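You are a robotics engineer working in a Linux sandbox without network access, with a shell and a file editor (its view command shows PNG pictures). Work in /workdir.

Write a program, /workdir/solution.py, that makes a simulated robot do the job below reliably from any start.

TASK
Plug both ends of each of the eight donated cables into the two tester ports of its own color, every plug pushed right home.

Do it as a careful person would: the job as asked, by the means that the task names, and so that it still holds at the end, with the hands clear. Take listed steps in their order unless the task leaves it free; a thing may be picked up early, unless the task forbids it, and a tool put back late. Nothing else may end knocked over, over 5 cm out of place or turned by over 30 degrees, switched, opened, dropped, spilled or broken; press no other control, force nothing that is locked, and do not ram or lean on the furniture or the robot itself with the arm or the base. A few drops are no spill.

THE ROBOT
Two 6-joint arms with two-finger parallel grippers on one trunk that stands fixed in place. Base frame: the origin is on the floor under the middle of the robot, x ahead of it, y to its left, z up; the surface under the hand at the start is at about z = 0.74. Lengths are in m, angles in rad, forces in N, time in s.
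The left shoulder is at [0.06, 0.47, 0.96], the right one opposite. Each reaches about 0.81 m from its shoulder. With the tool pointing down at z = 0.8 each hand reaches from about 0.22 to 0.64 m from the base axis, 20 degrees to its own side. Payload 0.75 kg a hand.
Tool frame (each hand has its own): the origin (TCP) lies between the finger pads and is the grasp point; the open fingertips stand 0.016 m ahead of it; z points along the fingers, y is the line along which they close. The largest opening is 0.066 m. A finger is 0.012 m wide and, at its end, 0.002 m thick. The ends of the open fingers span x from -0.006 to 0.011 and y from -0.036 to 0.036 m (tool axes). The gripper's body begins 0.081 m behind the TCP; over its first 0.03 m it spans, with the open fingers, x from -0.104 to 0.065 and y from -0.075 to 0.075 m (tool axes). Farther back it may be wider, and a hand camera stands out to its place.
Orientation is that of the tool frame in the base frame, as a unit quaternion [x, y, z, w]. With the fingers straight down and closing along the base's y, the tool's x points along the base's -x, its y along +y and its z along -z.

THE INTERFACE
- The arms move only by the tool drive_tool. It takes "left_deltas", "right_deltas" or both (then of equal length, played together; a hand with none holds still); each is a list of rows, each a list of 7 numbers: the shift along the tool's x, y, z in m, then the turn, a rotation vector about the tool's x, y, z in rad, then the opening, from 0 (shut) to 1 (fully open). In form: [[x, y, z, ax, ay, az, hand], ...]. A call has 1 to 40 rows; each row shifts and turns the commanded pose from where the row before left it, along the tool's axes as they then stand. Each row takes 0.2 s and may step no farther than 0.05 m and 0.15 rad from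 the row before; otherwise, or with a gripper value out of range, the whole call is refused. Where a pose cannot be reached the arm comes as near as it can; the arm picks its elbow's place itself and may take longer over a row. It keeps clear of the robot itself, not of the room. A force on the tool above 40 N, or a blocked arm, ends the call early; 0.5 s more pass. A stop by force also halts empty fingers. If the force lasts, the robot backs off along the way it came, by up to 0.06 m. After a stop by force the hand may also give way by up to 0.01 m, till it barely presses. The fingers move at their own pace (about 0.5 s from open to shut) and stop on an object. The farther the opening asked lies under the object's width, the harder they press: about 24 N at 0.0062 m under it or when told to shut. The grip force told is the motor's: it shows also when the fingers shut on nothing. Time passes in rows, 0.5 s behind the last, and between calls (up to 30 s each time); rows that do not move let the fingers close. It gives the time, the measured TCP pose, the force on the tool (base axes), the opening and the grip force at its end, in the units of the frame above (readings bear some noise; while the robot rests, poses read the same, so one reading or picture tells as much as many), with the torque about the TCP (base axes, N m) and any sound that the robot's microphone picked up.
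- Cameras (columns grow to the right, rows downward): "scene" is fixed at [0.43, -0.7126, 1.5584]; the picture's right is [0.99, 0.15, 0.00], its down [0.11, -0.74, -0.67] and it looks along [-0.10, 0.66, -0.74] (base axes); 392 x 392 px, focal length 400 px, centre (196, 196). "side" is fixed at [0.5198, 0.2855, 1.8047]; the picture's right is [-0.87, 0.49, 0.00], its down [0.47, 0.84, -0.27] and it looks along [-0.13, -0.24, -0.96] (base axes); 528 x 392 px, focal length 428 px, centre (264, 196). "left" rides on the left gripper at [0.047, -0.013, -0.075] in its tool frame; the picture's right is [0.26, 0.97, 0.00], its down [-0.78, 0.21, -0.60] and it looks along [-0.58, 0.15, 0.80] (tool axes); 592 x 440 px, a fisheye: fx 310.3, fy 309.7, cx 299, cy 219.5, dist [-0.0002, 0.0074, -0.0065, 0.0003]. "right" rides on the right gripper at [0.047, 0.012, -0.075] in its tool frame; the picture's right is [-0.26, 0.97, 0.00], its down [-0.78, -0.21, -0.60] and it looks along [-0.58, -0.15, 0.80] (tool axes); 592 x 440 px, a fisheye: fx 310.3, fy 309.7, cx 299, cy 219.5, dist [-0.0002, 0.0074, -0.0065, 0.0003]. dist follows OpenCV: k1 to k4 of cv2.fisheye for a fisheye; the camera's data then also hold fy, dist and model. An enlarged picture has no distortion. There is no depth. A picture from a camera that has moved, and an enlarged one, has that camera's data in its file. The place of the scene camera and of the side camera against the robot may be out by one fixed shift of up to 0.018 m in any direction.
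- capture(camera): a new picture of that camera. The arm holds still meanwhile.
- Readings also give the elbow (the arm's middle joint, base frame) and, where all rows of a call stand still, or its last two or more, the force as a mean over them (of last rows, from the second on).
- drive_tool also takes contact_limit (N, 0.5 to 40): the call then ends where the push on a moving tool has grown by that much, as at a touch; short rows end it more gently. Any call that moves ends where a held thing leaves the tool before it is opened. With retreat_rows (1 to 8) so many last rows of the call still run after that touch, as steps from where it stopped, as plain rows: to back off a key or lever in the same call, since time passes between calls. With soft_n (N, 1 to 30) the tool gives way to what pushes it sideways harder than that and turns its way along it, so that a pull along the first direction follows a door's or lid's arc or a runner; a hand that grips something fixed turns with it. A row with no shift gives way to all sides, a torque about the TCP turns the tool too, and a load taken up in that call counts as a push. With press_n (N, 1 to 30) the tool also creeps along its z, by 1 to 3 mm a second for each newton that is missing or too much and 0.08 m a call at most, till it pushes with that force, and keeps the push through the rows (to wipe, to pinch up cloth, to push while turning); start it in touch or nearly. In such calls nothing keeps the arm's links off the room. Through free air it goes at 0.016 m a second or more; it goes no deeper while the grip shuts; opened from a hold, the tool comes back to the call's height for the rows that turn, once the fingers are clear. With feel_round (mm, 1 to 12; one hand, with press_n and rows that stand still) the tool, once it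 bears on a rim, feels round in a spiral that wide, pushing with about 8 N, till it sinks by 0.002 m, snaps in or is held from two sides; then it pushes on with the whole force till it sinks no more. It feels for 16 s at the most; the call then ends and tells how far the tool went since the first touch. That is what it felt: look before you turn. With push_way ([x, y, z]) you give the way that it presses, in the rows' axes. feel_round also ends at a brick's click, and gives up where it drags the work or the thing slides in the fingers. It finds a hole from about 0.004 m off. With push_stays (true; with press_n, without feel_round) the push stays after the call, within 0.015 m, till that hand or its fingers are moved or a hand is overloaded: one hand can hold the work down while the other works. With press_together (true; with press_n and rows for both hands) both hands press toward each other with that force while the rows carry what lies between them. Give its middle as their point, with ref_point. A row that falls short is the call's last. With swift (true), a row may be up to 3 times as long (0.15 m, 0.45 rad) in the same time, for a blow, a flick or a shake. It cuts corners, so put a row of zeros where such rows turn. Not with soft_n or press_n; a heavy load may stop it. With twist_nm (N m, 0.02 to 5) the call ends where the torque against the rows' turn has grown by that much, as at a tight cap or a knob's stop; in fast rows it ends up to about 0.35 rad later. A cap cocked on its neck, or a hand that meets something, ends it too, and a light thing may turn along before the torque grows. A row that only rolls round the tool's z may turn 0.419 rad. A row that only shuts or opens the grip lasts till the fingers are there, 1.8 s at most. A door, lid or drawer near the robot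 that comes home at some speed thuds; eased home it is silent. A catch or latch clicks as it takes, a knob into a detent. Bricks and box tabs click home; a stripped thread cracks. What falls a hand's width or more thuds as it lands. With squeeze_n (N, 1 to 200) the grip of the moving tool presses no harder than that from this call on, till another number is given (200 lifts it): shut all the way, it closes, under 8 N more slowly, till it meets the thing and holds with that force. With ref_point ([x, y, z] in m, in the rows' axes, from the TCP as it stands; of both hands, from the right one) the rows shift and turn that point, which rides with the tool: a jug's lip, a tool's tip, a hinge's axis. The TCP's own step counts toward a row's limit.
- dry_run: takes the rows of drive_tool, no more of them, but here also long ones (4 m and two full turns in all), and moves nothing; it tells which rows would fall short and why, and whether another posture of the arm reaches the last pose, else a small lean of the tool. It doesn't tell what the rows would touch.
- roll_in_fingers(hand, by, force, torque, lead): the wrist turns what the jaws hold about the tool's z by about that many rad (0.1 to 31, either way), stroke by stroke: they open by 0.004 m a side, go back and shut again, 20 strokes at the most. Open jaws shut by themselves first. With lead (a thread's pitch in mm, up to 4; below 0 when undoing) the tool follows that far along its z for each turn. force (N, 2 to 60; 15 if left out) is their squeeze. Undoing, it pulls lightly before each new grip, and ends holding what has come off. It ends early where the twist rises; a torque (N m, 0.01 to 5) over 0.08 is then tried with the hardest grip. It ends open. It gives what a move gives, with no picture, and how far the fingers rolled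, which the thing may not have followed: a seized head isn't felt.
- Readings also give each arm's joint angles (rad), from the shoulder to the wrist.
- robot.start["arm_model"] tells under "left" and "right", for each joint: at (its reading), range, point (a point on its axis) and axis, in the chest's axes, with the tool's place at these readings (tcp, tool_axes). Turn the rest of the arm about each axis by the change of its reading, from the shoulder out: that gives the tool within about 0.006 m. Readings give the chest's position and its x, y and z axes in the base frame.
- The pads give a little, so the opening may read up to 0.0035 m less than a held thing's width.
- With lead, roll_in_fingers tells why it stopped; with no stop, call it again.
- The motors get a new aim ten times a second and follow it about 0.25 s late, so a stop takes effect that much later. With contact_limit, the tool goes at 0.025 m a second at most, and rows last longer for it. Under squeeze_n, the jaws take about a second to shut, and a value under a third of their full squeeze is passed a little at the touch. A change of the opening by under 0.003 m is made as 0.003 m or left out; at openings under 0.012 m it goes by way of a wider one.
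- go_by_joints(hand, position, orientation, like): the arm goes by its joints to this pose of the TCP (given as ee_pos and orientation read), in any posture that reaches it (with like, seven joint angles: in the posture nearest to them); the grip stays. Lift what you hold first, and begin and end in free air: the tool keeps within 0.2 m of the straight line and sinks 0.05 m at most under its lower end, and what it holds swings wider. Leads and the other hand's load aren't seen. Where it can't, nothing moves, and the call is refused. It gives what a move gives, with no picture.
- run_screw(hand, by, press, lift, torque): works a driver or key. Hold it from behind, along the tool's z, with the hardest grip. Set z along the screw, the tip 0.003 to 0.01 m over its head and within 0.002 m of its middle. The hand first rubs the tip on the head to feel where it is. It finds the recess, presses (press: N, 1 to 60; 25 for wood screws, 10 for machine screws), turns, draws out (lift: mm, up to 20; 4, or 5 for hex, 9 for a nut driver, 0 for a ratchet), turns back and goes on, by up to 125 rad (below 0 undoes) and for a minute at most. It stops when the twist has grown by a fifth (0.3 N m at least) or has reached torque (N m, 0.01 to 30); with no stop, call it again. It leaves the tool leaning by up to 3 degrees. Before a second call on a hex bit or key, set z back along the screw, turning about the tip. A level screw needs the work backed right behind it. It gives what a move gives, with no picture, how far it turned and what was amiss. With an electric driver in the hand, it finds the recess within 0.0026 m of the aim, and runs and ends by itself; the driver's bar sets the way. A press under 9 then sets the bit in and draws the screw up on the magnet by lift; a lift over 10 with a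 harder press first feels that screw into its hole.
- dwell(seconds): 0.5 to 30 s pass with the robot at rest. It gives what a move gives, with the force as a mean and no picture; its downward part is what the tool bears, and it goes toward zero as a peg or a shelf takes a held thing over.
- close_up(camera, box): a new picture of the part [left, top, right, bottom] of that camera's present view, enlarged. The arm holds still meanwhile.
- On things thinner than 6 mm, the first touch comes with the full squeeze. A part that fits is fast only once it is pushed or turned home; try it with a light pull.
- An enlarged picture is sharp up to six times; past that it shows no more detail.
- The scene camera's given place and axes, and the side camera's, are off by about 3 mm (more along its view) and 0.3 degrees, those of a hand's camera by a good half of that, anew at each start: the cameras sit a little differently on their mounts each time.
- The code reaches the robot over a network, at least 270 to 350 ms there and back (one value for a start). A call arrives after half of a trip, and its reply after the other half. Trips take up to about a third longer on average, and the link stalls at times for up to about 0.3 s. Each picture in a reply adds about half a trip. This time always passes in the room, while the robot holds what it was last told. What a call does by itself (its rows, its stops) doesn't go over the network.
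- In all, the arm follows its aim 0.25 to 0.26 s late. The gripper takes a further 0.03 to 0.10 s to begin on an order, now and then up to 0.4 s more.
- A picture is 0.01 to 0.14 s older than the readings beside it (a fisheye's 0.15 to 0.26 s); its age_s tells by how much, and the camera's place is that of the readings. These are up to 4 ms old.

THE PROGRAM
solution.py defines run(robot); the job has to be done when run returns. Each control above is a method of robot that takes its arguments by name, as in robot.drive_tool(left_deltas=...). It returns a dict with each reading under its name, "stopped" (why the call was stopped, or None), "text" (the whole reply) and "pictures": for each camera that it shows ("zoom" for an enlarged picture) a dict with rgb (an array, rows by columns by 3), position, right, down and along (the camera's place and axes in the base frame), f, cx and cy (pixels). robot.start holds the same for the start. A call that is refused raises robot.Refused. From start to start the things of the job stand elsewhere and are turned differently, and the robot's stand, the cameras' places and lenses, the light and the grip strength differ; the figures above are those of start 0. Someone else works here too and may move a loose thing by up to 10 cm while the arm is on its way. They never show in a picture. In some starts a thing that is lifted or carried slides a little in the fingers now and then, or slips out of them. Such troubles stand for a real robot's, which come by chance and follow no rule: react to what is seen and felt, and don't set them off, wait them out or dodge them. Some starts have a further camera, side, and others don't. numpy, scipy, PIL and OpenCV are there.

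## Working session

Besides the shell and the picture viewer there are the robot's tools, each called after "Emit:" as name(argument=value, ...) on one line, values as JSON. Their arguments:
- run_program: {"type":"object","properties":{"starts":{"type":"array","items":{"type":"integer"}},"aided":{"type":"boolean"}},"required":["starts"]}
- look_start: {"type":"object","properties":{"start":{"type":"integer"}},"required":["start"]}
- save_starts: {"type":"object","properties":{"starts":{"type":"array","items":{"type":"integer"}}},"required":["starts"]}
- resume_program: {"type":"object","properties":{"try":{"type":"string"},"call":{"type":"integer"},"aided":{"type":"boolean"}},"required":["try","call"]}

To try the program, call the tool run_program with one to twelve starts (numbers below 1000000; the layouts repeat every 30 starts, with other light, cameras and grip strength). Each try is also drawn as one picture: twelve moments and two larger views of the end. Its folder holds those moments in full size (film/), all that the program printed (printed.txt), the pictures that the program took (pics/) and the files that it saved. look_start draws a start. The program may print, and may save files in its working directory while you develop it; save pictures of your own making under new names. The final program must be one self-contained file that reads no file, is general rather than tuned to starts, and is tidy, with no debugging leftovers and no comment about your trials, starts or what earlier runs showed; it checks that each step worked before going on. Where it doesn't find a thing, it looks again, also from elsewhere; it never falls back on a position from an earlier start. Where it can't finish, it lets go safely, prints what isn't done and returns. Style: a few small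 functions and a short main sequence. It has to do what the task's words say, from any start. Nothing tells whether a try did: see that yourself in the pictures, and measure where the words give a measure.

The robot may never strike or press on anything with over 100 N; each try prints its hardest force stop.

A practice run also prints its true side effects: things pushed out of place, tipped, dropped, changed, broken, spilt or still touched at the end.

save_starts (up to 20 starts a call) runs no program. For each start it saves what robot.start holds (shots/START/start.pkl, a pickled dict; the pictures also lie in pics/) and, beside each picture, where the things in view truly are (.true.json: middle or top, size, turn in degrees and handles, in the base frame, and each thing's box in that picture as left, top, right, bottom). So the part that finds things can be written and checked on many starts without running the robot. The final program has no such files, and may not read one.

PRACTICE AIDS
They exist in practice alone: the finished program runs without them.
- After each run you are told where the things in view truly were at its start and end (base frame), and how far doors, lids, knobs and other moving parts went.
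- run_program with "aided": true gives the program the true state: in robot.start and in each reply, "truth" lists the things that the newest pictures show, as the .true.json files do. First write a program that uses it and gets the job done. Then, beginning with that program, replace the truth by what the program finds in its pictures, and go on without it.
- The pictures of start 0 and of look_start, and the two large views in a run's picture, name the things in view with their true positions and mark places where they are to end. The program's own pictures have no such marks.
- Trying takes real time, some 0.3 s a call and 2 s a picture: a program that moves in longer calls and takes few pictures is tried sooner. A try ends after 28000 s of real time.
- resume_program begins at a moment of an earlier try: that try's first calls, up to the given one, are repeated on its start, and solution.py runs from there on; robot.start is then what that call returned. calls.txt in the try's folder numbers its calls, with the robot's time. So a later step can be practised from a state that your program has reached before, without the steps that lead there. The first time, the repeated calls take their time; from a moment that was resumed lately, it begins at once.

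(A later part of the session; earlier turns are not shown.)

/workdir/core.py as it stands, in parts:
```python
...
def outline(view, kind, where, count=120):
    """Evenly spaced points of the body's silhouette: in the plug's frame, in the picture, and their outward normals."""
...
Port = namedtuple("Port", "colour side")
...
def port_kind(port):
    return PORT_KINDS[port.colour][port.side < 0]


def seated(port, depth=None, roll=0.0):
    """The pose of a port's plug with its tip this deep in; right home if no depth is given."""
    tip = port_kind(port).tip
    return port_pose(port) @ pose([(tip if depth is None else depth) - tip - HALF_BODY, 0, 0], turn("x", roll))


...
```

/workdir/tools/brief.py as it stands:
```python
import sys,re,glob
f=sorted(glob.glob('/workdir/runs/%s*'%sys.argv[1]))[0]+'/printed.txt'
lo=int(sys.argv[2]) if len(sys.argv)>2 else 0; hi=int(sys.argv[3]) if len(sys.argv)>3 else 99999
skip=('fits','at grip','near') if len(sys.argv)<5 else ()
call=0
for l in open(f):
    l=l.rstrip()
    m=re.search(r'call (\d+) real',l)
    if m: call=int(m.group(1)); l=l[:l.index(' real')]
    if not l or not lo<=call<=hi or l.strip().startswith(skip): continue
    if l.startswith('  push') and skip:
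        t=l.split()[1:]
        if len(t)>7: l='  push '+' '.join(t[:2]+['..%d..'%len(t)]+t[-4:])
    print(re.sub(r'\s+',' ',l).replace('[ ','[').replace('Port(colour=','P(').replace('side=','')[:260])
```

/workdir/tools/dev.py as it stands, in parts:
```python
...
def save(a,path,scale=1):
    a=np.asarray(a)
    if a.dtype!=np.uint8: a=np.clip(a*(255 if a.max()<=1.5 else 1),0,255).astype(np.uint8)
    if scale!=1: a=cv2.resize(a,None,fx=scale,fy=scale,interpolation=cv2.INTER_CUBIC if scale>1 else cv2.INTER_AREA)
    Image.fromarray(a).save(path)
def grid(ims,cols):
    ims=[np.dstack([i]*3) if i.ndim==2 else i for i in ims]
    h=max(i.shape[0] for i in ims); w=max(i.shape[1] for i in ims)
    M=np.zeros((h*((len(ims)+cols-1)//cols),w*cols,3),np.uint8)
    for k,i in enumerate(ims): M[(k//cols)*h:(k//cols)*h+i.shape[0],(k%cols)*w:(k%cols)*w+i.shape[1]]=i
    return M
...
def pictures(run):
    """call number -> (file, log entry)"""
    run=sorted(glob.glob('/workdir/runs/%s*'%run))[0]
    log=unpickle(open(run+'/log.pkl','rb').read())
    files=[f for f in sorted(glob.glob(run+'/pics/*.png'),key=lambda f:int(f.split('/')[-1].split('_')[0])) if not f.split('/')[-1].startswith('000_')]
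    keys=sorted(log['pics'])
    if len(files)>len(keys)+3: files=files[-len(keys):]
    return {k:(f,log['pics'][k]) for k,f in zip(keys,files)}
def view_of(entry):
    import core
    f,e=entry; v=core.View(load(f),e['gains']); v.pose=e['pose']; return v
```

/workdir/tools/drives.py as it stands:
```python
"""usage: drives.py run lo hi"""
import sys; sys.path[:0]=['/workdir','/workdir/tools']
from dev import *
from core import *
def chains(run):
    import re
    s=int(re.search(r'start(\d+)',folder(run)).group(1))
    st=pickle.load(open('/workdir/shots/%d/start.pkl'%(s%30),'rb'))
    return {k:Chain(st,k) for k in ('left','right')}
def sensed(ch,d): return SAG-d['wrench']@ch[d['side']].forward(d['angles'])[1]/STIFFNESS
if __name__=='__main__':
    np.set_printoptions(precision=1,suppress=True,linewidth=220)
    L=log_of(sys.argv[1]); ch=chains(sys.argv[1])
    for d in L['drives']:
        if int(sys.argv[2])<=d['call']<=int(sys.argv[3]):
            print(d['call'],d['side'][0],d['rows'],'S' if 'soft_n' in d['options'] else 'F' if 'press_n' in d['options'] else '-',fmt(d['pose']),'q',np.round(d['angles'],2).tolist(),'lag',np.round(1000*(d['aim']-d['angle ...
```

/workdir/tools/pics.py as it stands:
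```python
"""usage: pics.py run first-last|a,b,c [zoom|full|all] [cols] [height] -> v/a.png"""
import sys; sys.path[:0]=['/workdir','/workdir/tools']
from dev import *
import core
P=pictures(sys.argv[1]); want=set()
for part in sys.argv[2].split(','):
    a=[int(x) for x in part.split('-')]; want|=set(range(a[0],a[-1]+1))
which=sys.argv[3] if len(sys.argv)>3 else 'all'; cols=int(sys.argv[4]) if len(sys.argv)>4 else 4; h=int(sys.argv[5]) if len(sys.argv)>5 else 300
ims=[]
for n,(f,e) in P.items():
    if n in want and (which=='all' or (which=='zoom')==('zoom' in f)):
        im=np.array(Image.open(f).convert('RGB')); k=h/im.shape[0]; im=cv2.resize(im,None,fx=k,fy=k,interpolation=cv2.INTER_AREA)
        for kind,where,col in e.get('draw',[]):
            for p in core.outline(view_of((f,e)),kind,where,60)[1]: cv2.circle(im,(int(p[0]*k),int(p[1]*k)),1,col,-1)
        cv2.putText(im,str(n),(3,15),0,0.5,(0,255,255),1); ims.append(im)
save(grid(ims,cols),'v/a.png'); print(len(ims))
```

View /workdir/v/over0.png

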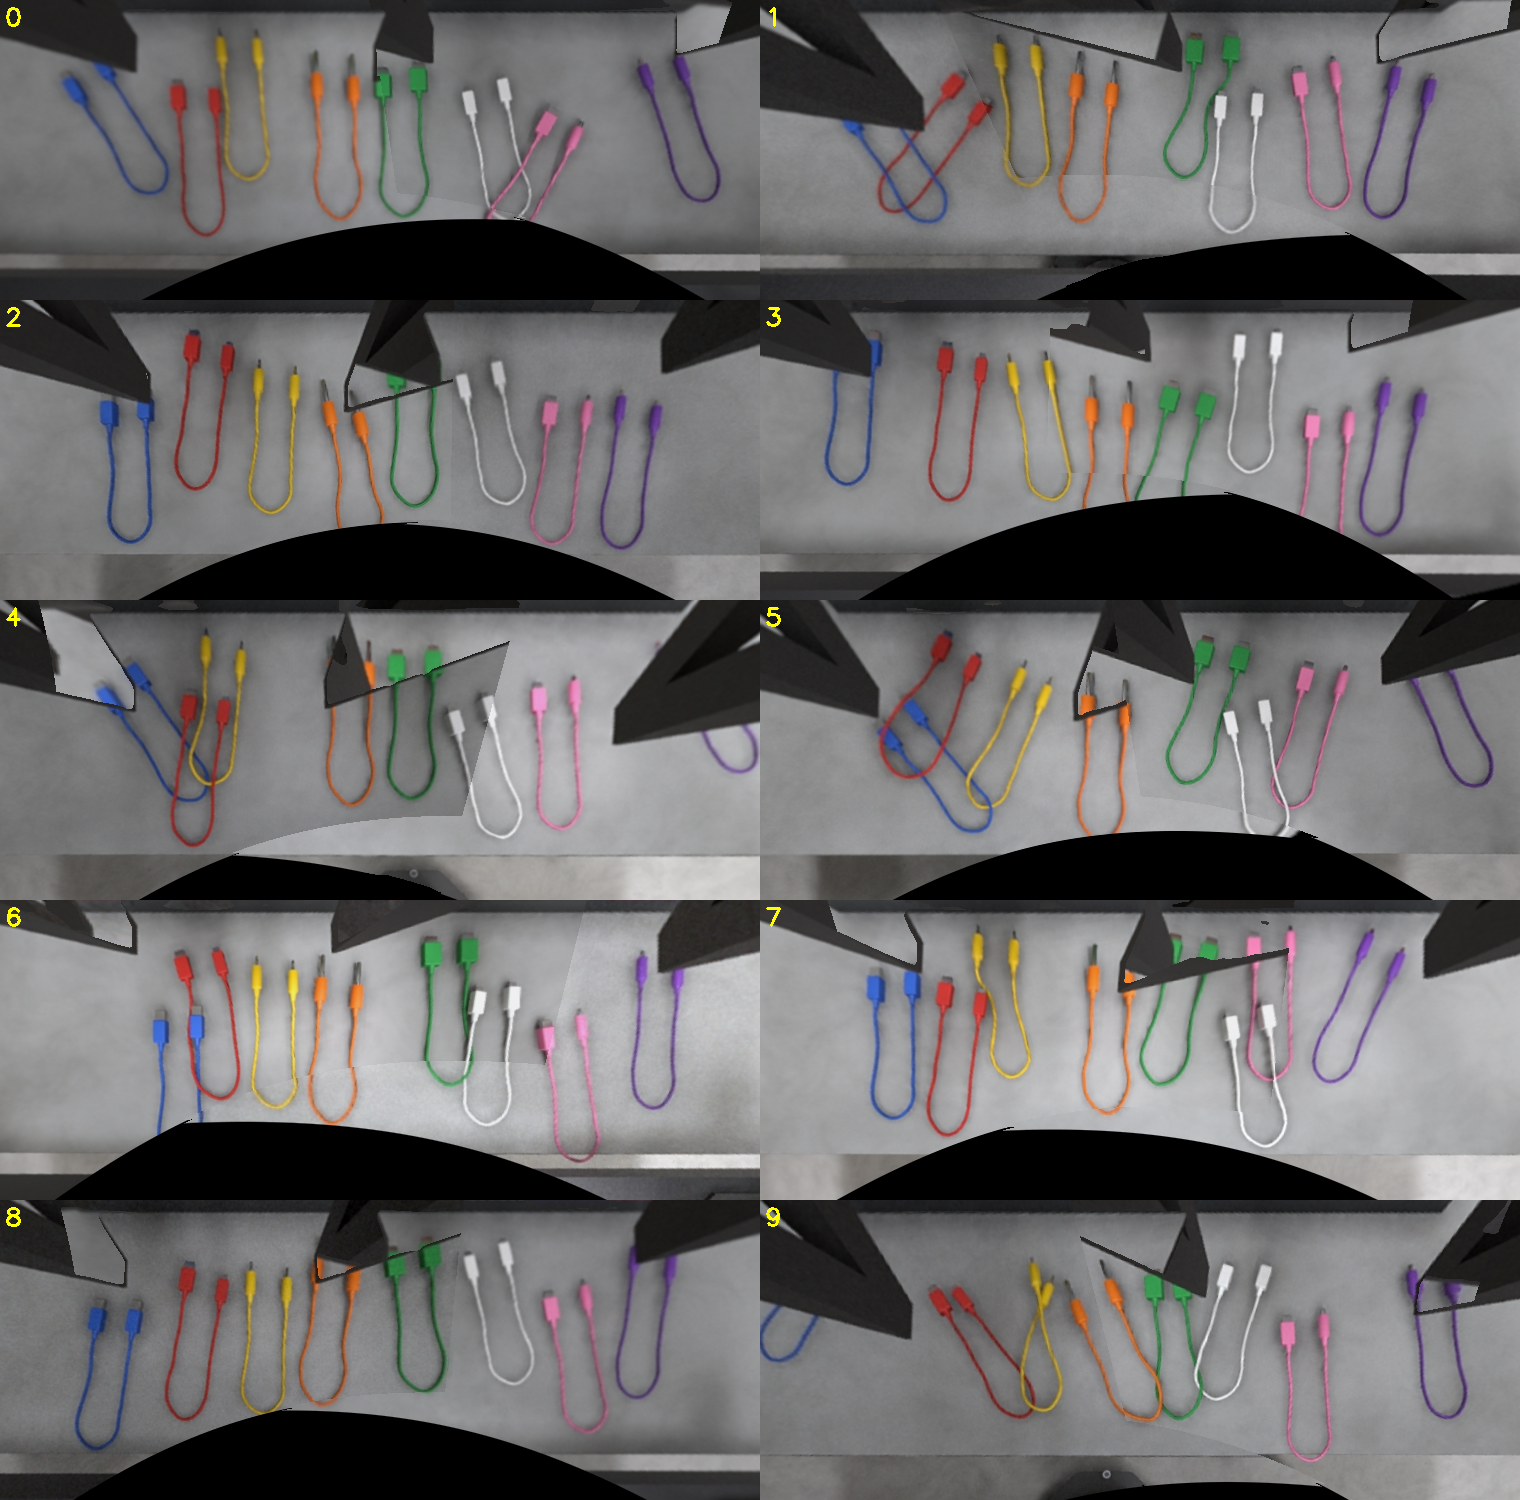

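```bash
cd /workdir && python3 tools/brief.py 021_start0 0 400 | head -120; ls runs/021_start0 runs/021_start0/film
```

```text
red t=36 call 22
 survey 2 red(-107 250 0) red(-110 203 0) blu(-67 344 29) blu(-97 379 29) yel(-44 196 0)
 clear blue
 inspect network [-71.5 343. 6.9 0. -0. 32.1] share 0.89
 to [-215. 345.] left tilt 14 skew 0
 width 14.0 of 15.0 along -2.0
red t=68 call 38
 survey 2 red(-105 251 0) red(-111 204 0) blu(-211 337 -7) blu(-191 381 -15) yel(-44 196 0)
 inspect USB-A [-108.4 250.7 5.4 0. 0. 3.8] share 0.94
 insert P(0, 1) left effort 26 tilt 20 roll 0
 width 15.9 of 17.0 along -2.0
 measure [0.3 1.4 0.2 -0. -0.1 0. ] share 0.41
 measure [0.1 -0.1 -0.2 -0. -0.1 0. ] share 0.41
 push -0.0,0.3,-0.7@0/7 1.4,0.6,-0.2@0/9 ..13.. 5.4,0.0,-0.6@10/20 7.8,0.2,-0.5@12/19 8.5,0.2,-0.7@10/21 SNAP
red t=122 call 76
 survey 2 red(-105 206 -22) blu(-212 337 -7) blu(-190 380 -15) yel(-45 197 7)
 inspect USB-C [-106.6 207.5 5.1 -0. -0. -25.1] share 0.94
 insert P(0, -1) left effort 26 tilt 20 roll 0
 width 13.0 of 14.0 along -2.0
 measure [9.1 -0.5 0.6 0. -16.3 -0. ] share 0.15
 SETBACK the plug doesn't show in the fingers
red t=147 call 92
 port 1 [-1. -0.5 -0.2 -0. -0. 0.6] share 0.29
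 port -1 [0. 0. 0. 0. 0. 0.] share 0.00
 survey 2 red(-89 201 -45) blu(-213 337 -15) blu(-190 380 -15) yel(-41 185 0)
 inspect USB-C [-91.1 203.6 5.1 0. -0. -51.7] share 0.94
 insert P(0, -1) left effort 26 tilt 20 roll 0
 width 13.0 of 14.0 along -2.0
 measure [0.3 0.9 0.5 -0. -0.3 -0. ] share 0.37
 measure [0.2 0.3 0.4 0. -0.3 -0. ] share 0.37
 push -0.3,-0.8,0.4@0/9 0.7,-0.7,0.2@0/10 0.7,-0.7,0.2@1/14 0.8,-0.6,0.1@3/13 0.9,-0.7,0.1@5/15 no
 felt [3.3 -0. 3.1] False None ['the left tool went since the first touch: [0.0031, 0.0006, 0.0045]']
 push 4.1,0.3,3.0@0/7 4.1,0.2,3.0@1/5 ..11.. 4.6,-0.1,2.8@14/15 4.7,-0.1,2.8@16/23 6.0,0.2,2.8@18/19 SNAP
 missed by 13
red t=246 call 145
 port 1 [-1.1 -0.2 -0.1 -0. -0. 0.3] share 0.30
 port -1 [0. 0. 0. 0. 0. 0.] share 0.00
 survey 6 blu(-190 380 -15) blu(-212 337 -15) yel(-43 185 7) yel(-46 151 7)
 SETBACK the plug can't be found
red t=272 call 161
 port 1 [-0.9 -0. -0.1 -0. -0. 0.2] share 0.30
 port -1 [0. 0. 0. 0. 0. 0.] share 0.00
 survey 6 blu(-190 380 -15) blu(-212 337 -7) yel(-47 151 7) yel(-43 185 7)
 SETBACK the plug can't be found
red t=303 call 178
 port 1 [-1. 0. -0.1 -0. -0. 0.2] share 0.29
 port -1 [0. 0. 0. 0. 0. 0.] share 0.00
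 survey 6 blu(-190 380 -15) blu(-212 337 -7) yel(-47 151 7) yel(-42 185 0)
 SETBACK the plug can't be found
blue t=334 call 195
 survey 2 blu(-211 339 -7) blu(-191 384 -7) yel(-44 184 0) yel(-46 150 0) ora(-90 76 0) ora(-96 30 0)
 clear yellow
 inspect small jack [-47.4 186.2 6.1 0. -0. 4.2] share 0.90
 to [-215. 187.5] left tilt 14 skew 0
 width 11.1 of 12.2 along -2.0
blue t=366 call 211
 survey 2 blu(-212 337 -15) blu(-191 384 -7) yel(-205 194 29) yel(-160 139 22) ora(-90 76 0) ora(-96 30 0)
 spread
 inspect network [-212.7 337.2 6.9 0. 0. -13.1] share 0.94
 to [-222.5 157.5] left tilt 0 skew 0
 width 14.0 of 15.0 along -2.0
blue t=393 call 226
 survey 2 blu(-216 338 37) blu(-215 159 -22) yel(-205 197 29) yel(-160 139 22) ora(-92 76 0) ora(-95 30 0)
 inspect network [-219.1 335.6 6.9 0. -0. 37.8] share 0.94
 insert P(1, 1) left effort 26 tilt 20 roll 0
 width 14.0 of 15.0 along -2.0
 measure [0.4 1. 0.3 0. -0.3 -0. ] share 0.39
 measure [-0.3 0.2 0.1 0. -0.4 -0. ] share 0.39
 push -0.1,0.6,-0.0@0/8 2.2,-0.3,0.6@0/9 ..14.. 9.6,0.1,0.2@7/20 11.4,0.1,0.1@9/19 12.4,0.1,-0.0@8/21 SNAP
blue t=454 call 266
 survey 2 blu(-243 135 -105) yel(-161 139 22) yel(-201 199 37) ora(-92 76 0) ora(-95 30 0)
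 inspect network [-242.7 136. 8.1 9. -0.3 -108. ] share 0.81
 insert P(1, -1) left effort 26 tilt 25 roll 0
 width 14.0 of 15.0 along -2.0
 measure [1.1 1.1 -0.1 -0. 0.7 -0. ] share 0.30
 measure [0.1 0.2 0.5 -0. 1.1 -0. ] share 0.42
 push 0.9,0.0,0.5@0/7 2.6,0.1,0.1@0/9 ..16.. 9.7,0.0,-0.4@12/27 10.0,-0.0,-0.4@14/24 13.3,-0.1,-0.3@15/20 SNAP
blue t=523 call 308
 port 1 [-0.4 0.2 0.1 0. 0.1 -0.2] share 0.32
 port -1 [0.7 0.3 -0. -0. -0. -0.1] share 0.38
yellow t=525 call 311
 survey 2 yel(-200 199 45) yel(-160 139 29) gre(-91 -5 0) gre(-85 -48 0) ora(-89 77 0) ora(-95 31 0)
 spread
 inspect small jack [-162.5 139.1 6.1 0. -0. 25.7] share 0.91
 to [-162.5 97.5] left tilt 14 skew 0
 width 11.1 of 12.2 along -2.0
yellow t=554 call 327
 survey 2 yel(-201 199 45) yel(-160 100 7) gre(-90 -5 0) gre(-85 -48 0) ora(-88 77 0) ora(-95 32 0)
 inspect small jack [-202.5 198.6 6.1 0. -0. 41.7] share 0.91
 insert P(2, 1) left effort 27 tilt 29 roll 0
 width 11.1 of 12.2 along -2.0
 measure [-0.6 1.4 0.6 0. -0.4 -0. ] share 0.30
 measure [0.5 -0.4 0.1 0. 0.6 0. ] share 0.30
 push -0.8,-0.5,-0.5@0/10 -0.7,-0.5,-0.8@0/13 ..18.. 10.8,0.2,0.0@13/23 13.6,-0.2,-0.0@14/21 16.4,0.2,0.4@12/22 SNAP
yellow t=638 call 381
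 survey 2 yel(-138 90 -45) gre(-92 -5 0) gre(-85 -48 0) ora(-86 74 7) ora(-95 31 0)
 inspect small jack [-138.4 91.2 6.1 -0. -0. -41.3] share 0.90
 insert P(2, -1) left effort 29 tilt 29 roll 0
 width 11.1 of 12.2 along -2.0
 measure [0.5 1. 0.7 -0. -0.2 -0. ] share 0.28
 measure [-0. 0.2 0.4 0. 0.1 -0. ] share 0.30
 push 0.1,0.8,-0.3@0/11 0.7,-0.1,-0.0@0/14 ..18.. 10.0,-0.6,-0.1@13/21 11.7,-0.5,-0.1@15/23 12.7,-0.5,-0.0@15/27 SNAP
runs/021_start0:
calls.txt
film
film.png
log.pkl
pics
printed.txt
solution.py
state_145.z
state_161.z
state_178.z
state_195.z
state_211.z
state_22.z
state_226.z
state_266.z
state_308.z
state_311.z
state_327.z
state_38.z
state_381.z
state_435.z
state_461.z
state_488.z
state_504.z
state_544.z
state_581.z
state_584.z
state_600.z
state_646.z
state_694.z
state_697.z
state_729.z
state_76.z
state_765.z
state_768.z
state_794.z
state_796.z
state_817.z
state_881.z
state_894.z
state_918.z
state_92.z
state_939.z
state_955.z
state_971.z
state_992.z

runs/021_start0/film:
00_0s.png
01_51s.png
02_98s.png
03_160s.png
04_262s.png
05_412s.png
06_569s.png
07_739s.png
08_911s.png
09_1124s.png
10_1397s.png
11_1692s.png
```

```bash
cd /workdir && python3 tools/pics.py 021_start0 76-148 all 4 330; python3 tools/drives.py 021_start0 84 145 | cut -c1-230
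```

```text
17
84 l 5 - [-125.   208.8   47.7 -179.5   20.1  154.9] q [0.77, 0.4, 2.09, -0.3, 0.35, 0.66] lag [-21   7 -17  -1   7 -15] sensed [ -1  -6 -12  -1 -22   4] F [-6.  5.  3.] w23.0 
85 l 4 S [-121.9  205.8   37.8 -179.5   20.1  154.8] q [0.77, 0.44, 2.07, -0.32, 0.33, 0.67] lag [-24   7 -14  -4   4 -12] sensed [  2  -5  -8  -1 -16   0] F [-4.  4.  3.] w23.0 
86 l 5 S [-115.3  211.4   38.8 -179.8   20.3  154.9] q [0.75, 0.44, 2.07, -0.32, 0.34, 0.65] lag [-22   7 -16  -7  13  -6] sensed [  4  -3  -7   0 -16   2] F [-4.  4.  4.] w23.0 
87 l 5 S [-109.9  209.    20.4 -179.6   20.   155.6] q [0.74, 0.5, 2.04, -0.35, 0.31, 0.69] lag [-20   7 -16 -16  16  -7] sensed [ -2  -8 -13  -3 -20  -2] F [-6.  5.  2.] w23.0 
88 l 3 - [-108.6  209.7   20.3  179.8   20.   155.1] q [0.74, 0.5, 2.04, -0.36, 0.31, 0.7] lag [-20   5 -12   1  10 -15] sensed [  7  -6 -10   0 -18   3] F [-4.  6.  3.] w13.0 
90 l 3 - [-111.9  203.9   24.  -179.6   20.3  155.3] q [0.75, 0.49, 2.04, -0.35, 0.31, 0.7] lag [-14 -15   1  -2   6 -14] sensed [ 5 -8  9  3 16  1] F [ 6. -4. -4.] w13.2 
91 l 3 - [-112.   203.9   24.1 -179.5   20.4  155.3] q [0.75, 0.49, 2.04, -0.35, 0.31, 0.71] lag [-14 -14  -1   0  10 -16] sensed [ 4 -7 11  3 17  1] F [ 7. -4. -4.] w22.1 
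92 l 5 - [-127.9  203.5   99.9 -178.7   20.4  155.6] q [0.78, 0.27, 2.07, -0.2, 0.5, 0.57] lag [-12 -14 -17  -6  11 -16] sensed [  1 -18 -10  -3  -9  -4] F [-1.  1. -6.] w22.1 
93 l 6 - [-106.1  311.2  138.6 -179.1   14.4 -179.7] q [0.54, 0.11, 2.11, -0.15, 0.73, 0.7] lag [-13 -12  -4 -19  11   8] sensed [-5 -6  8  2 19  8] F [ 5. -3. -2.] w65.9 
96 l 8 - [-256.1  277.4  190.9 -179.     0.1  179.9] q [0.84, -0.17, 2.21, 0.05, 1.1, 0.86] lag [-10  -2  -6  -7  16  -3] sensed [ 3 -5  9  5 21  7] F [ 5. -4.  0.] w65.9 
98 l 6 - [-155.   277.9  185.6 -179.5   -0.5 -179.9] q [0.62, 0.08, 1.94, 0.05, 1.14, 0.65] lag [-12   8 -27 -16  19  -8] sensed [ -3  -8 -14  -3 -28  -6] F [-8.  4. -1.] w65.9 
100 l 10 - [-114.2  212.8   82.8 -179.    15.3  135.5] q [0.67, 0.34, 2.0, 0.11, 0.56, -0.14] lag [-11  13 -18 -22  19  -5] sensed [-1 -2  1 -1 -2 -2] F [-1.  0.  3.] w50.0 
103 l 5 - [-106.5  209.5   48.7 -179.1   20.6  128.6] q [0.64, 0.42, 2.04, 0.33, 0.36, -0.49] lag [ -8  12 -23 -40   9  22] sensed [ -4  -7 -12   1 -23  -1] F [-6.  4.  3.] w23.0 
104 l 4 S [-103.4  207.3   38.7 -179.    20.7  129.1] q [0.64, 0.46, 2.03, 0.35, 0.34, -0.5] lag [ -6  13 -24 -44  11  19] sensed [ -2  -4  -9   1 -19  -1] F [-6.  4.  4.] w23.0 
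105 l 5 S [-97.8 210.5  38.2 179.6  19.9 127.9] q [0.63, 0.46, 2.01, 0.28, 0.35, -0.46] lag [-12  11 -21 -24  11   4] sensed [ -4  -5 -10   1 -18   1] F [-6.  4.  3.] w23.0 
106 l 5 S [ -97.7  212.5   39.  -179.6   19.8  128.5] q [0.63, 0.46, 2.01, 0.31, 0.36, -0.49] lag [ -8  12 -20 -34   2  13] sensed [ -7  -5  -9   1 -20   2] F [-6.  3.  4.] w23.0 
107 l 5 S [ -93.   206.    20.1 -180.    20.   128.4] q [0.63, 0.53, 1.98, 0.32, 0.32, -0.5] lag [ -9   9 -17 -35   3  12] sensed [ -3  -5  -9   0 -18  -2] F [-5.  4.  4.] w23.0 
108 l 3 - [ -92.8  205.4   20.3 -180.    20.1  128.5] q [0.64, 0.53, 1.98, 0.32, 0.32, -0.49] lag [-10   9 -17 -34   5   8] sensed [  5  -6  -9   2 -14  -2] F [-4.  4.  3.] w13.0 
110 l 13 - [ -58.7  288.8   37.2 -179.1   19.5 -179.6] q [0.55, 0.46, 2.03, -0.42, 0.41, 0.98] lag [-20   3 -26 -13  20 -11] sensed [  3  -8  -9   0 -14   4] F [-4.  3.  1.] w13.0 
113 l 3 - [ -48.9  287.6   64.3 -179.1   19.  -179.2] q [0.54, 0.41, 1.98, -0.31, 0.51, 0.86] lag [-14 -14 -22 -16  13 -10] sensed [ -5 -16  -9  -5  -7  -4] F [-2.  0. -5.] w13.0 
115 l 4 S [ -38.3  287.5   62.  -179.1   18.9 -179.3] q [0.52, 0.44, 1.94, -0.29, 0.52, 0.83] lag [-15   9 -28 -14  20 -11] sensed [ -2  -9 -14  -5 -25  -3] F [-7.  3.  1.] w13.0 
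116 l 5 S [ -30.2  291.6   66.  -179.9   19.3  179.9] q [0.51, 0.44, 1.92, -0.3, 0.53, 0.81] lag [-12   8 -24 -25  17   4] sensed [ -5  -9 -14  -5 -23  -2] F [-8.  3.  1.] w13.0 
117 l 2 S [ -27.6  292.4   65.6  179.8   19.6 -180. ] q [0.51, 0.45, 1.91, -0.32, 0.54, 0.82] lag [-11   7 -25 -15  17  -5] sensed [ -1  -9 -13  -3 -22   2] F [-7.  3.  1.] w13.0 
118 l 2 S [ -26.2  291.    65.4  180.    19.5 -179.8] q [0.51, 0.45, 1.9, -0.31, 0.54, 0.82] lag [-13   7 -25 -16  17  -9] sensed [ -3  -8 -13  -5 -22  -2] F [-8.  3.  2.] w13.0 
119 l 2 S [ -24.8  290.5   65.5  180.    19.5 -179.8] q [0.51, 0.45, 1.89, -0.31, 0.54, 0.81] lag [-15   6 -24 -14  16 -14] sensed [ -2  -9 -14  -4 -23  -1] F [-8.  3.  1.] w13.0 
120 l 6 S [ -37.5  287.2   62.5 -179.    18.8 -179.2] q [0.52, 0.44, 1.93, -0.29, 0.52, 0.83] lag [-14   8 -23 -19  15  -8] sensed [  5  -9 -13  -2 -23  -1] F [-7.  4.  1.] w13.0 
121 l 5 S [ -31.3  292.1   65.2 -179.9   19.4  179.9] q [0.51, 0.44, 1.92, -0.31, 0.53, 0.81] lag [-12   8 -26 -24  18   1] sensed [  0  -8 -13  -4 -23  -3] F [-8.  4.  2.] w13.0 
122 l 3 S [-27.8 291.8  65.4 179.7  19.3 179.8] q [0.51, 0.45, 1.9, -0.31, 0.54, 0.81] lag [-12   6 -22 -25  11   5] sensed [  6  -8 -13  -2 -24   0] F [-7.  5.  2.] w13.0 
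123 l 2 S [-26.3 291.   65.6 179.7  19.4 179.8] q [0.51, 0.45, 1.9, -0.31, 0.54, 0.81] lag [-14   6 -22 -20  10   0] sensed [ -5  -9 -13  -4 -22   2] F [-8.  3.  1.] w13.0 
124 l 2 S [-24.2 291.2  65.8 179.7  19.3 179.9] q [0.5, 0.45, 1.89, -0.3, 0.55, 0.8] lag [-14   4 -18 -21   3   1] sensed [  8   4  -6   0 -22  -5] F [-7.  4.  8.] w13.2 
125 l 2 S [-23.2 290.5  66.1 179.8  19.6 179.8] q [0.5, 0.45, 1.89, -0.31, 0.54, 0.81] lag [-19   6 -21 -12   5  -9] sensed [ -7  -6 -12  -6 -23  -2] F [-9.  3.  3.] w13.0 
126 l 2 S [ -22.2  290.8   66.  -179.7   19.6 -180. ] q [0.5, 0.46, 1.89, -0.3, 0.54, 0.8] lag [-18   8 -26 -21  12  -2] sensed [ -6  -7 -15  -5 -27   1] F [-10.   4.   3.] w13.0 
127 l 2 S [ -22.2  290.7   66.  -179.8   19.5 -179.9] q [0.5, 0.46, 1.89, -0.3, 0.54, 0.8] lag [-21   9 -30 -21   9  -6] sensed [-12  -7 -20  -9 -36  -2] F [-14.   4.   4.] w13.0 
128 l 3 S [ -22.1  290.7   66.  -179.9   19.4 -179.9] q [0.5, 0.46, 1.88, -0.3, 0.55, 0.8] lag [-27   7 -31 -26   1  -5] sensed [-19  -5 -16  -9 -33   0] F [-12.   2.   5.] w13.0 
129 l 2 S [ -22.   290.7   66.  -179.9   19.3 -180. ] q [0.5, 0.46, 1.88, -0.29, 0.55, 0.79] lag [-30   6 -31 -35  -3   4] sensed [-16  -2 -17 -10 -37  -4] F [-14.   3.   7.] w13.0 
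130 l 8 S [ -21.6  291.    66.2 -179.1   19.6 -179. ] q [0.5, 0.45, 1.89, -0.29, 0.53, 0.8] lag [  3  -3  -3 -13  11  -2] sensed [13 -1 10  7 14 -1] F [ 6. -0.  1.] w13.0 
131 l 2 F [ -18.4  291.2   70.6 -179.2   15.1 -178.9] q [0.47, 0.47, 1.81, -0.16, 0.64, 0.67] lag [  24  -22   72 -140 -101  130] sensed [  0 -24 -46  -8 -81   2] F [-23.  11.  -1.] w13.0 
132 l 16 S [-18.8 291.7  68.8 178.2  19.6 178.2] q [0.51, 0.46, 1.87, -0.32, 0.57, 0.79] lag [-17  -2  -2 -23 -33  25] sensed [-31   6  14  -3  27   6] F [ 2. -6.  4.] w13.0 
133 l 2 S [-18.8 291.7  68.7 178.3  19.5 178.2] q [0.5, 0.46, 1.87, -0.32, 0.57, 0.79] lag [-24  -1  -7 -10 -34  19] sensed [-22   2   4  -2   7   7] F [-3. -2.  4.] w13.0 
134 l 3 S [-18.8 291.5  68.8 178.7  19.4 178.9] q [0.5, 0.46, 1.86, -0.31, 0.57, 0.79] lag [-32  -2 -11  -7 -40   9] sensed [-32   2   5  -4   8  12] F [-2. -4.  4.] w13.0 
135 l 3 S [-18.7 291.4  68.8 179.   19.4 179.3] q [0.5, 0.46, 1.87, -0.31, 0.57, 0.79] lag [-39  -3 -16  -6 -42   2] sensed [-40   4   2 -10   1   4] F [-6. -5.  6.] w13.0 
136 l 3 S [-18.6 291.5  68.9 179.1  19.1 179.3] q [0.5, 0.46, 1.86, -0.29, 0.58, 0.78] lag [-44  -5 -16 -15 -52  10] sensed [-47  -1  -7 -15 -10   7] F [-10.  -4.   5.] w13.0 
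137 l 3 S [-18.5 291.5  68.8 179.2  19.1 179.3] q [0.5, 0.46, 1.86, -0.29, 0.57, 0.77] lag [-49  -6 -19 -20 -56  12] sensed [-52   1  -4 -16  -9   4] F [-10.  -5.   6.] w13.0 
138 l 3 S [-18.4 291.5  68.7 179.2  19.1 179.3] q [0.5, 0.46, 1.86, -0.29, 0.57, 0.77] lag [-55  -8 -22 -23 -60  13] sensed [-55  -3 -12 -20 -20   3] F [-13.  -4.   5.] w13.0 
139 l 3 S [-18.2 291.3  68.8 179.3  19.1 179.3] q [0.5, 0.46, 1.86, -0.29, 0.57, 0.77] lag [-60  -9 -25 -29 -64  16] sensed [-56  -2 -11 -18 -22   6] F [-14.  -4.   6.] w13.0 
140 l 3 S [-18.  291.3  68.8 179.4  19.  179.4] q [0.5, 0.46, 1.86, -0.28, 0.57, 0.76] lag [-64 -10 -27 -38 -68  23] sensed [-64  -8 -27 -25 -43   2] F [-22.  -2.   5.] w13.0 
141 l 3 S [-16.9 291.6  68.6 179.3  19.4 179.3] q [0.5, 0.46, 1.86, -0.3, 0.57, 0.78] lag [-69 -12 -32 -28 -65  12] sensed [-64 -12 -24 -27 -38   2] F [-18.  -4.   3.] w13.0 
142 l 16 S [ -16.7  292.2   68.7 -179.8   19.5 -179.5] q [0.49, 0.46, 1.87, -0.29, 0.55, 0.78] lag [ -1 -12  12   2 -22   7] sensed [-7  1 31  9 58  7] F [17. -9. -3.] w13.0 
143 l 3 - [ -25.   296.8   63.6  179.4   17.8 -179.1] q [0.49, 0.46, 1.88, -0.27, 0.57, 0.78] lag [ -1 -12  -3  -9 -41   9] sensed [-9 -4 10  2 22  6] F [ 5. -4. -2.] w22.4 
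144 l 4 - [ -43.   304.1  106.7  177.1   14.7 -178.7] q [0.5, 0.35, 1.88, -0.22, 0.76, 0.74] lag [  7 -29  -3  -3 -61  -3] sensed [  3 -16  -7  -2  -4  -3] F [-0.  1. -5.] w21.9 
145 l 2 - [ -34.5  294.4  114.4  179.6   17.6 -179. ] q [0.51, 0.33, 1.88, -0.22, 0.7, 0.73] lag [  2 -17  -2  -4  -7  -1] sensed [  0 -11   0  -1   5  -4] F [ 2. -1. -3.] w21.9 
```

View /workdir/v/a.png

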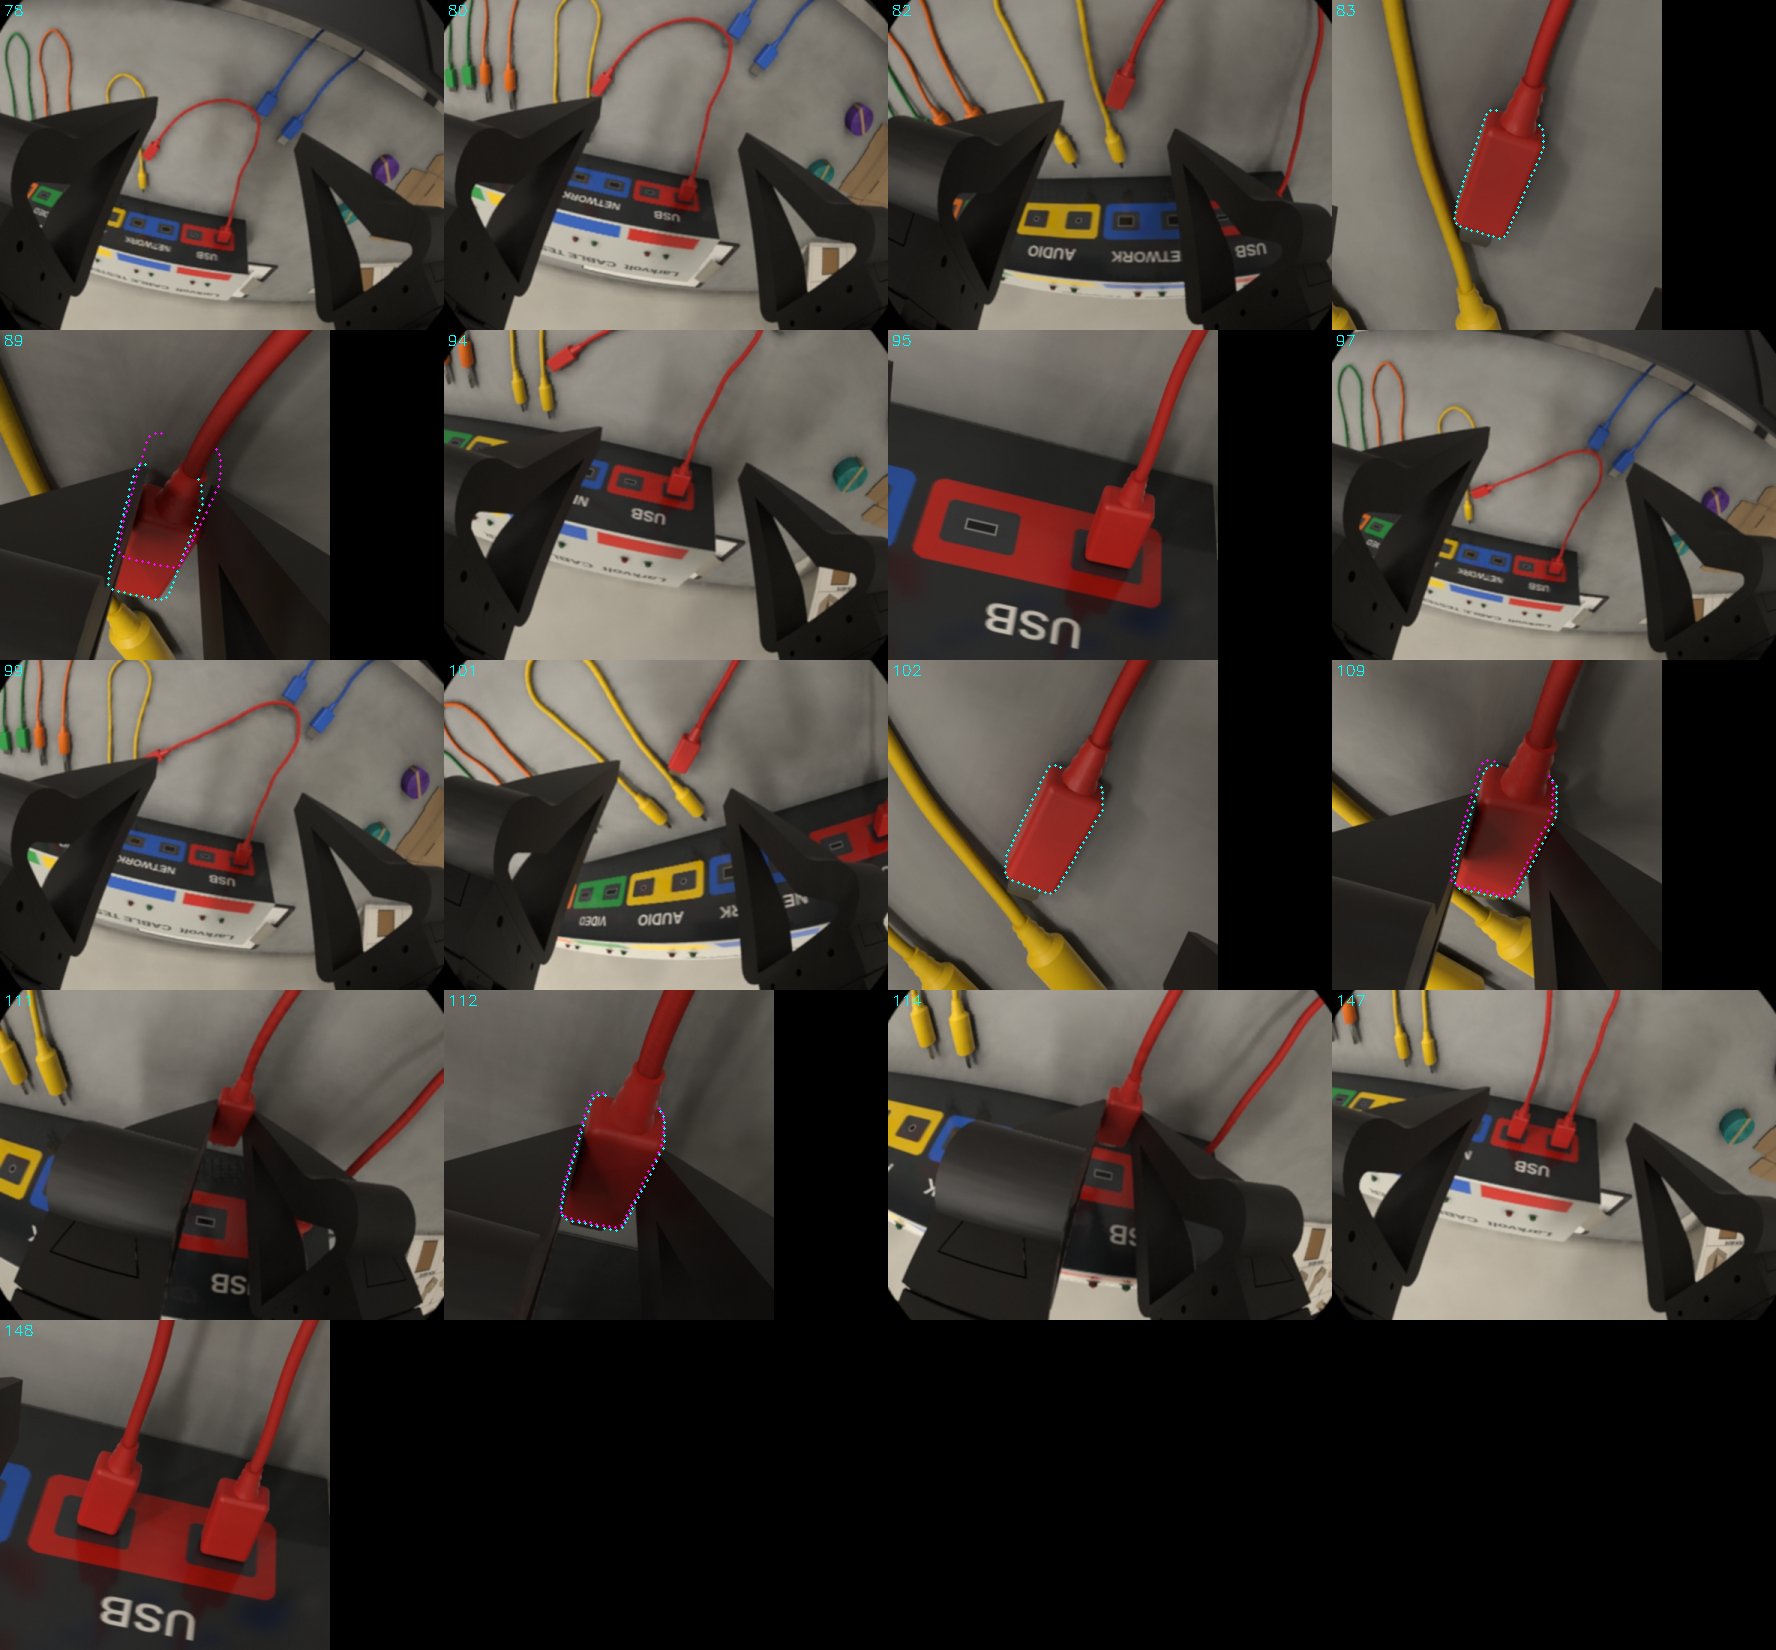

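```bash
cd /workdir && cat > tools/t_port.py <<'EOF'
import sys; sys.path[:0]=['/workdir','/workdir/tools']
from dev import *
from core import *
P=pictures(sys.argv[1]); ims=[]
for a in sys.argv[2:]:
    n,c=[int(x) for x in a.split(':')]
    v=view_of(P[n]); im=(v.rgb/v.rgb.max()*255).astype(np.uint8).copy(); k=700/im.shape[0]; im=cv2.resize(im,None,fx=k,fy=k)
    for s in (1,-1):
        port=Port(c,s)
        for p in outline(v,port_kind(port),seated(port),80)[1]: cv2.circle(im,(int(p[0]*k),int(p[1]*k)),1,(0,255,255),-1)
    ims.append(im)
save(grid(ims,2),'v/a.png')
EOF
python3 tools/t_port.py 021_start0 148:0 164:0
```

```text
(no output)
```

View /workdir/v/a.png

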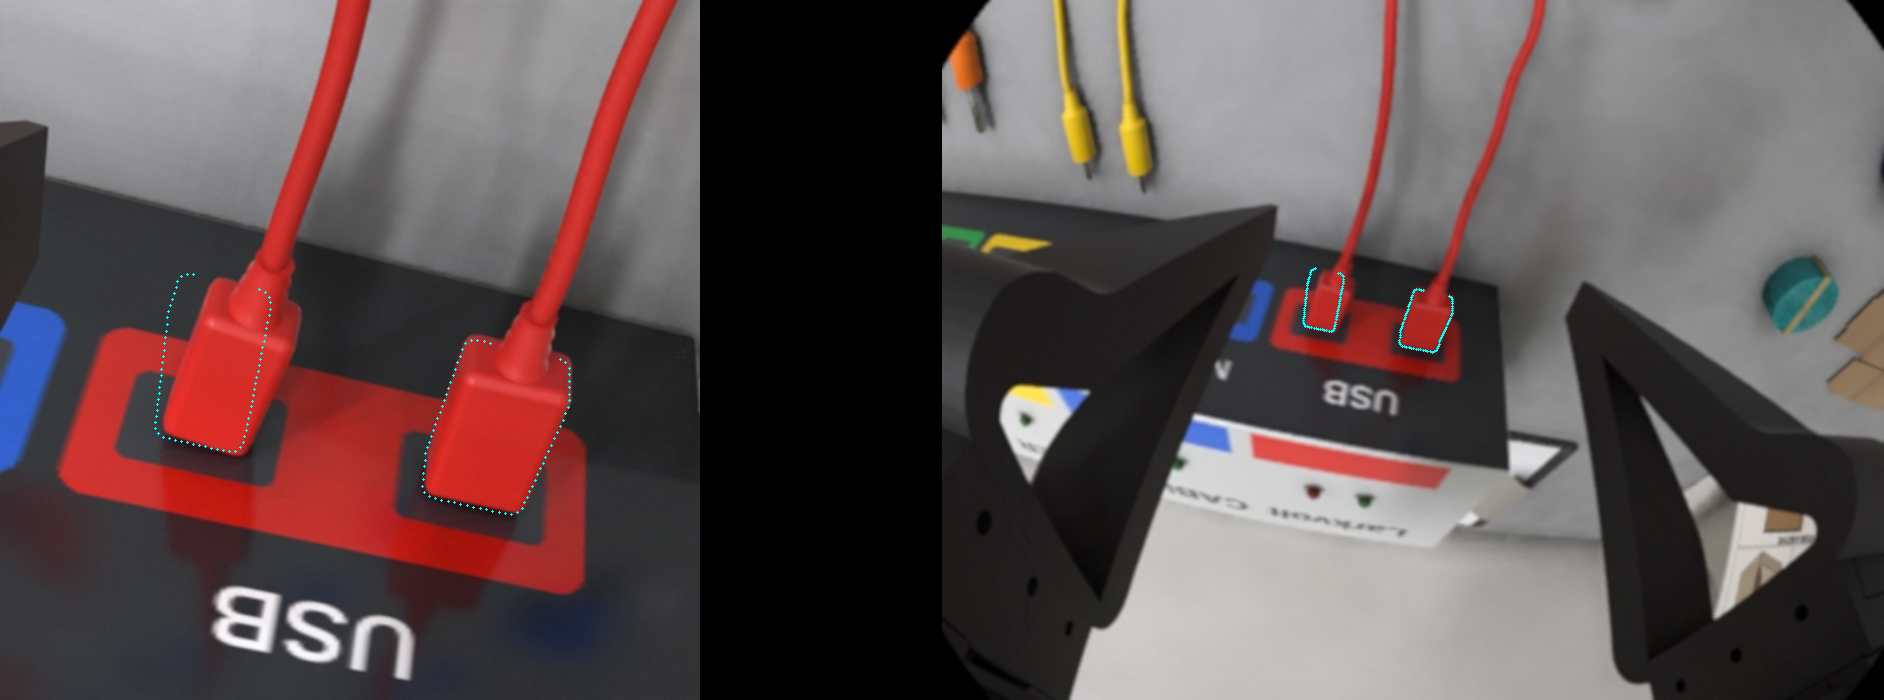

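```bash
cd /workdir && ls runs/021_start0/pics | tail -5; python3 tools/pics.py 021_start0 309,310,582,583,695,696 all 3 420; cp v/a.png v/b.png
```

```text
990_left.png
993_right.json
993_right.png
994_zoom.json
994_zoom.png
3
```

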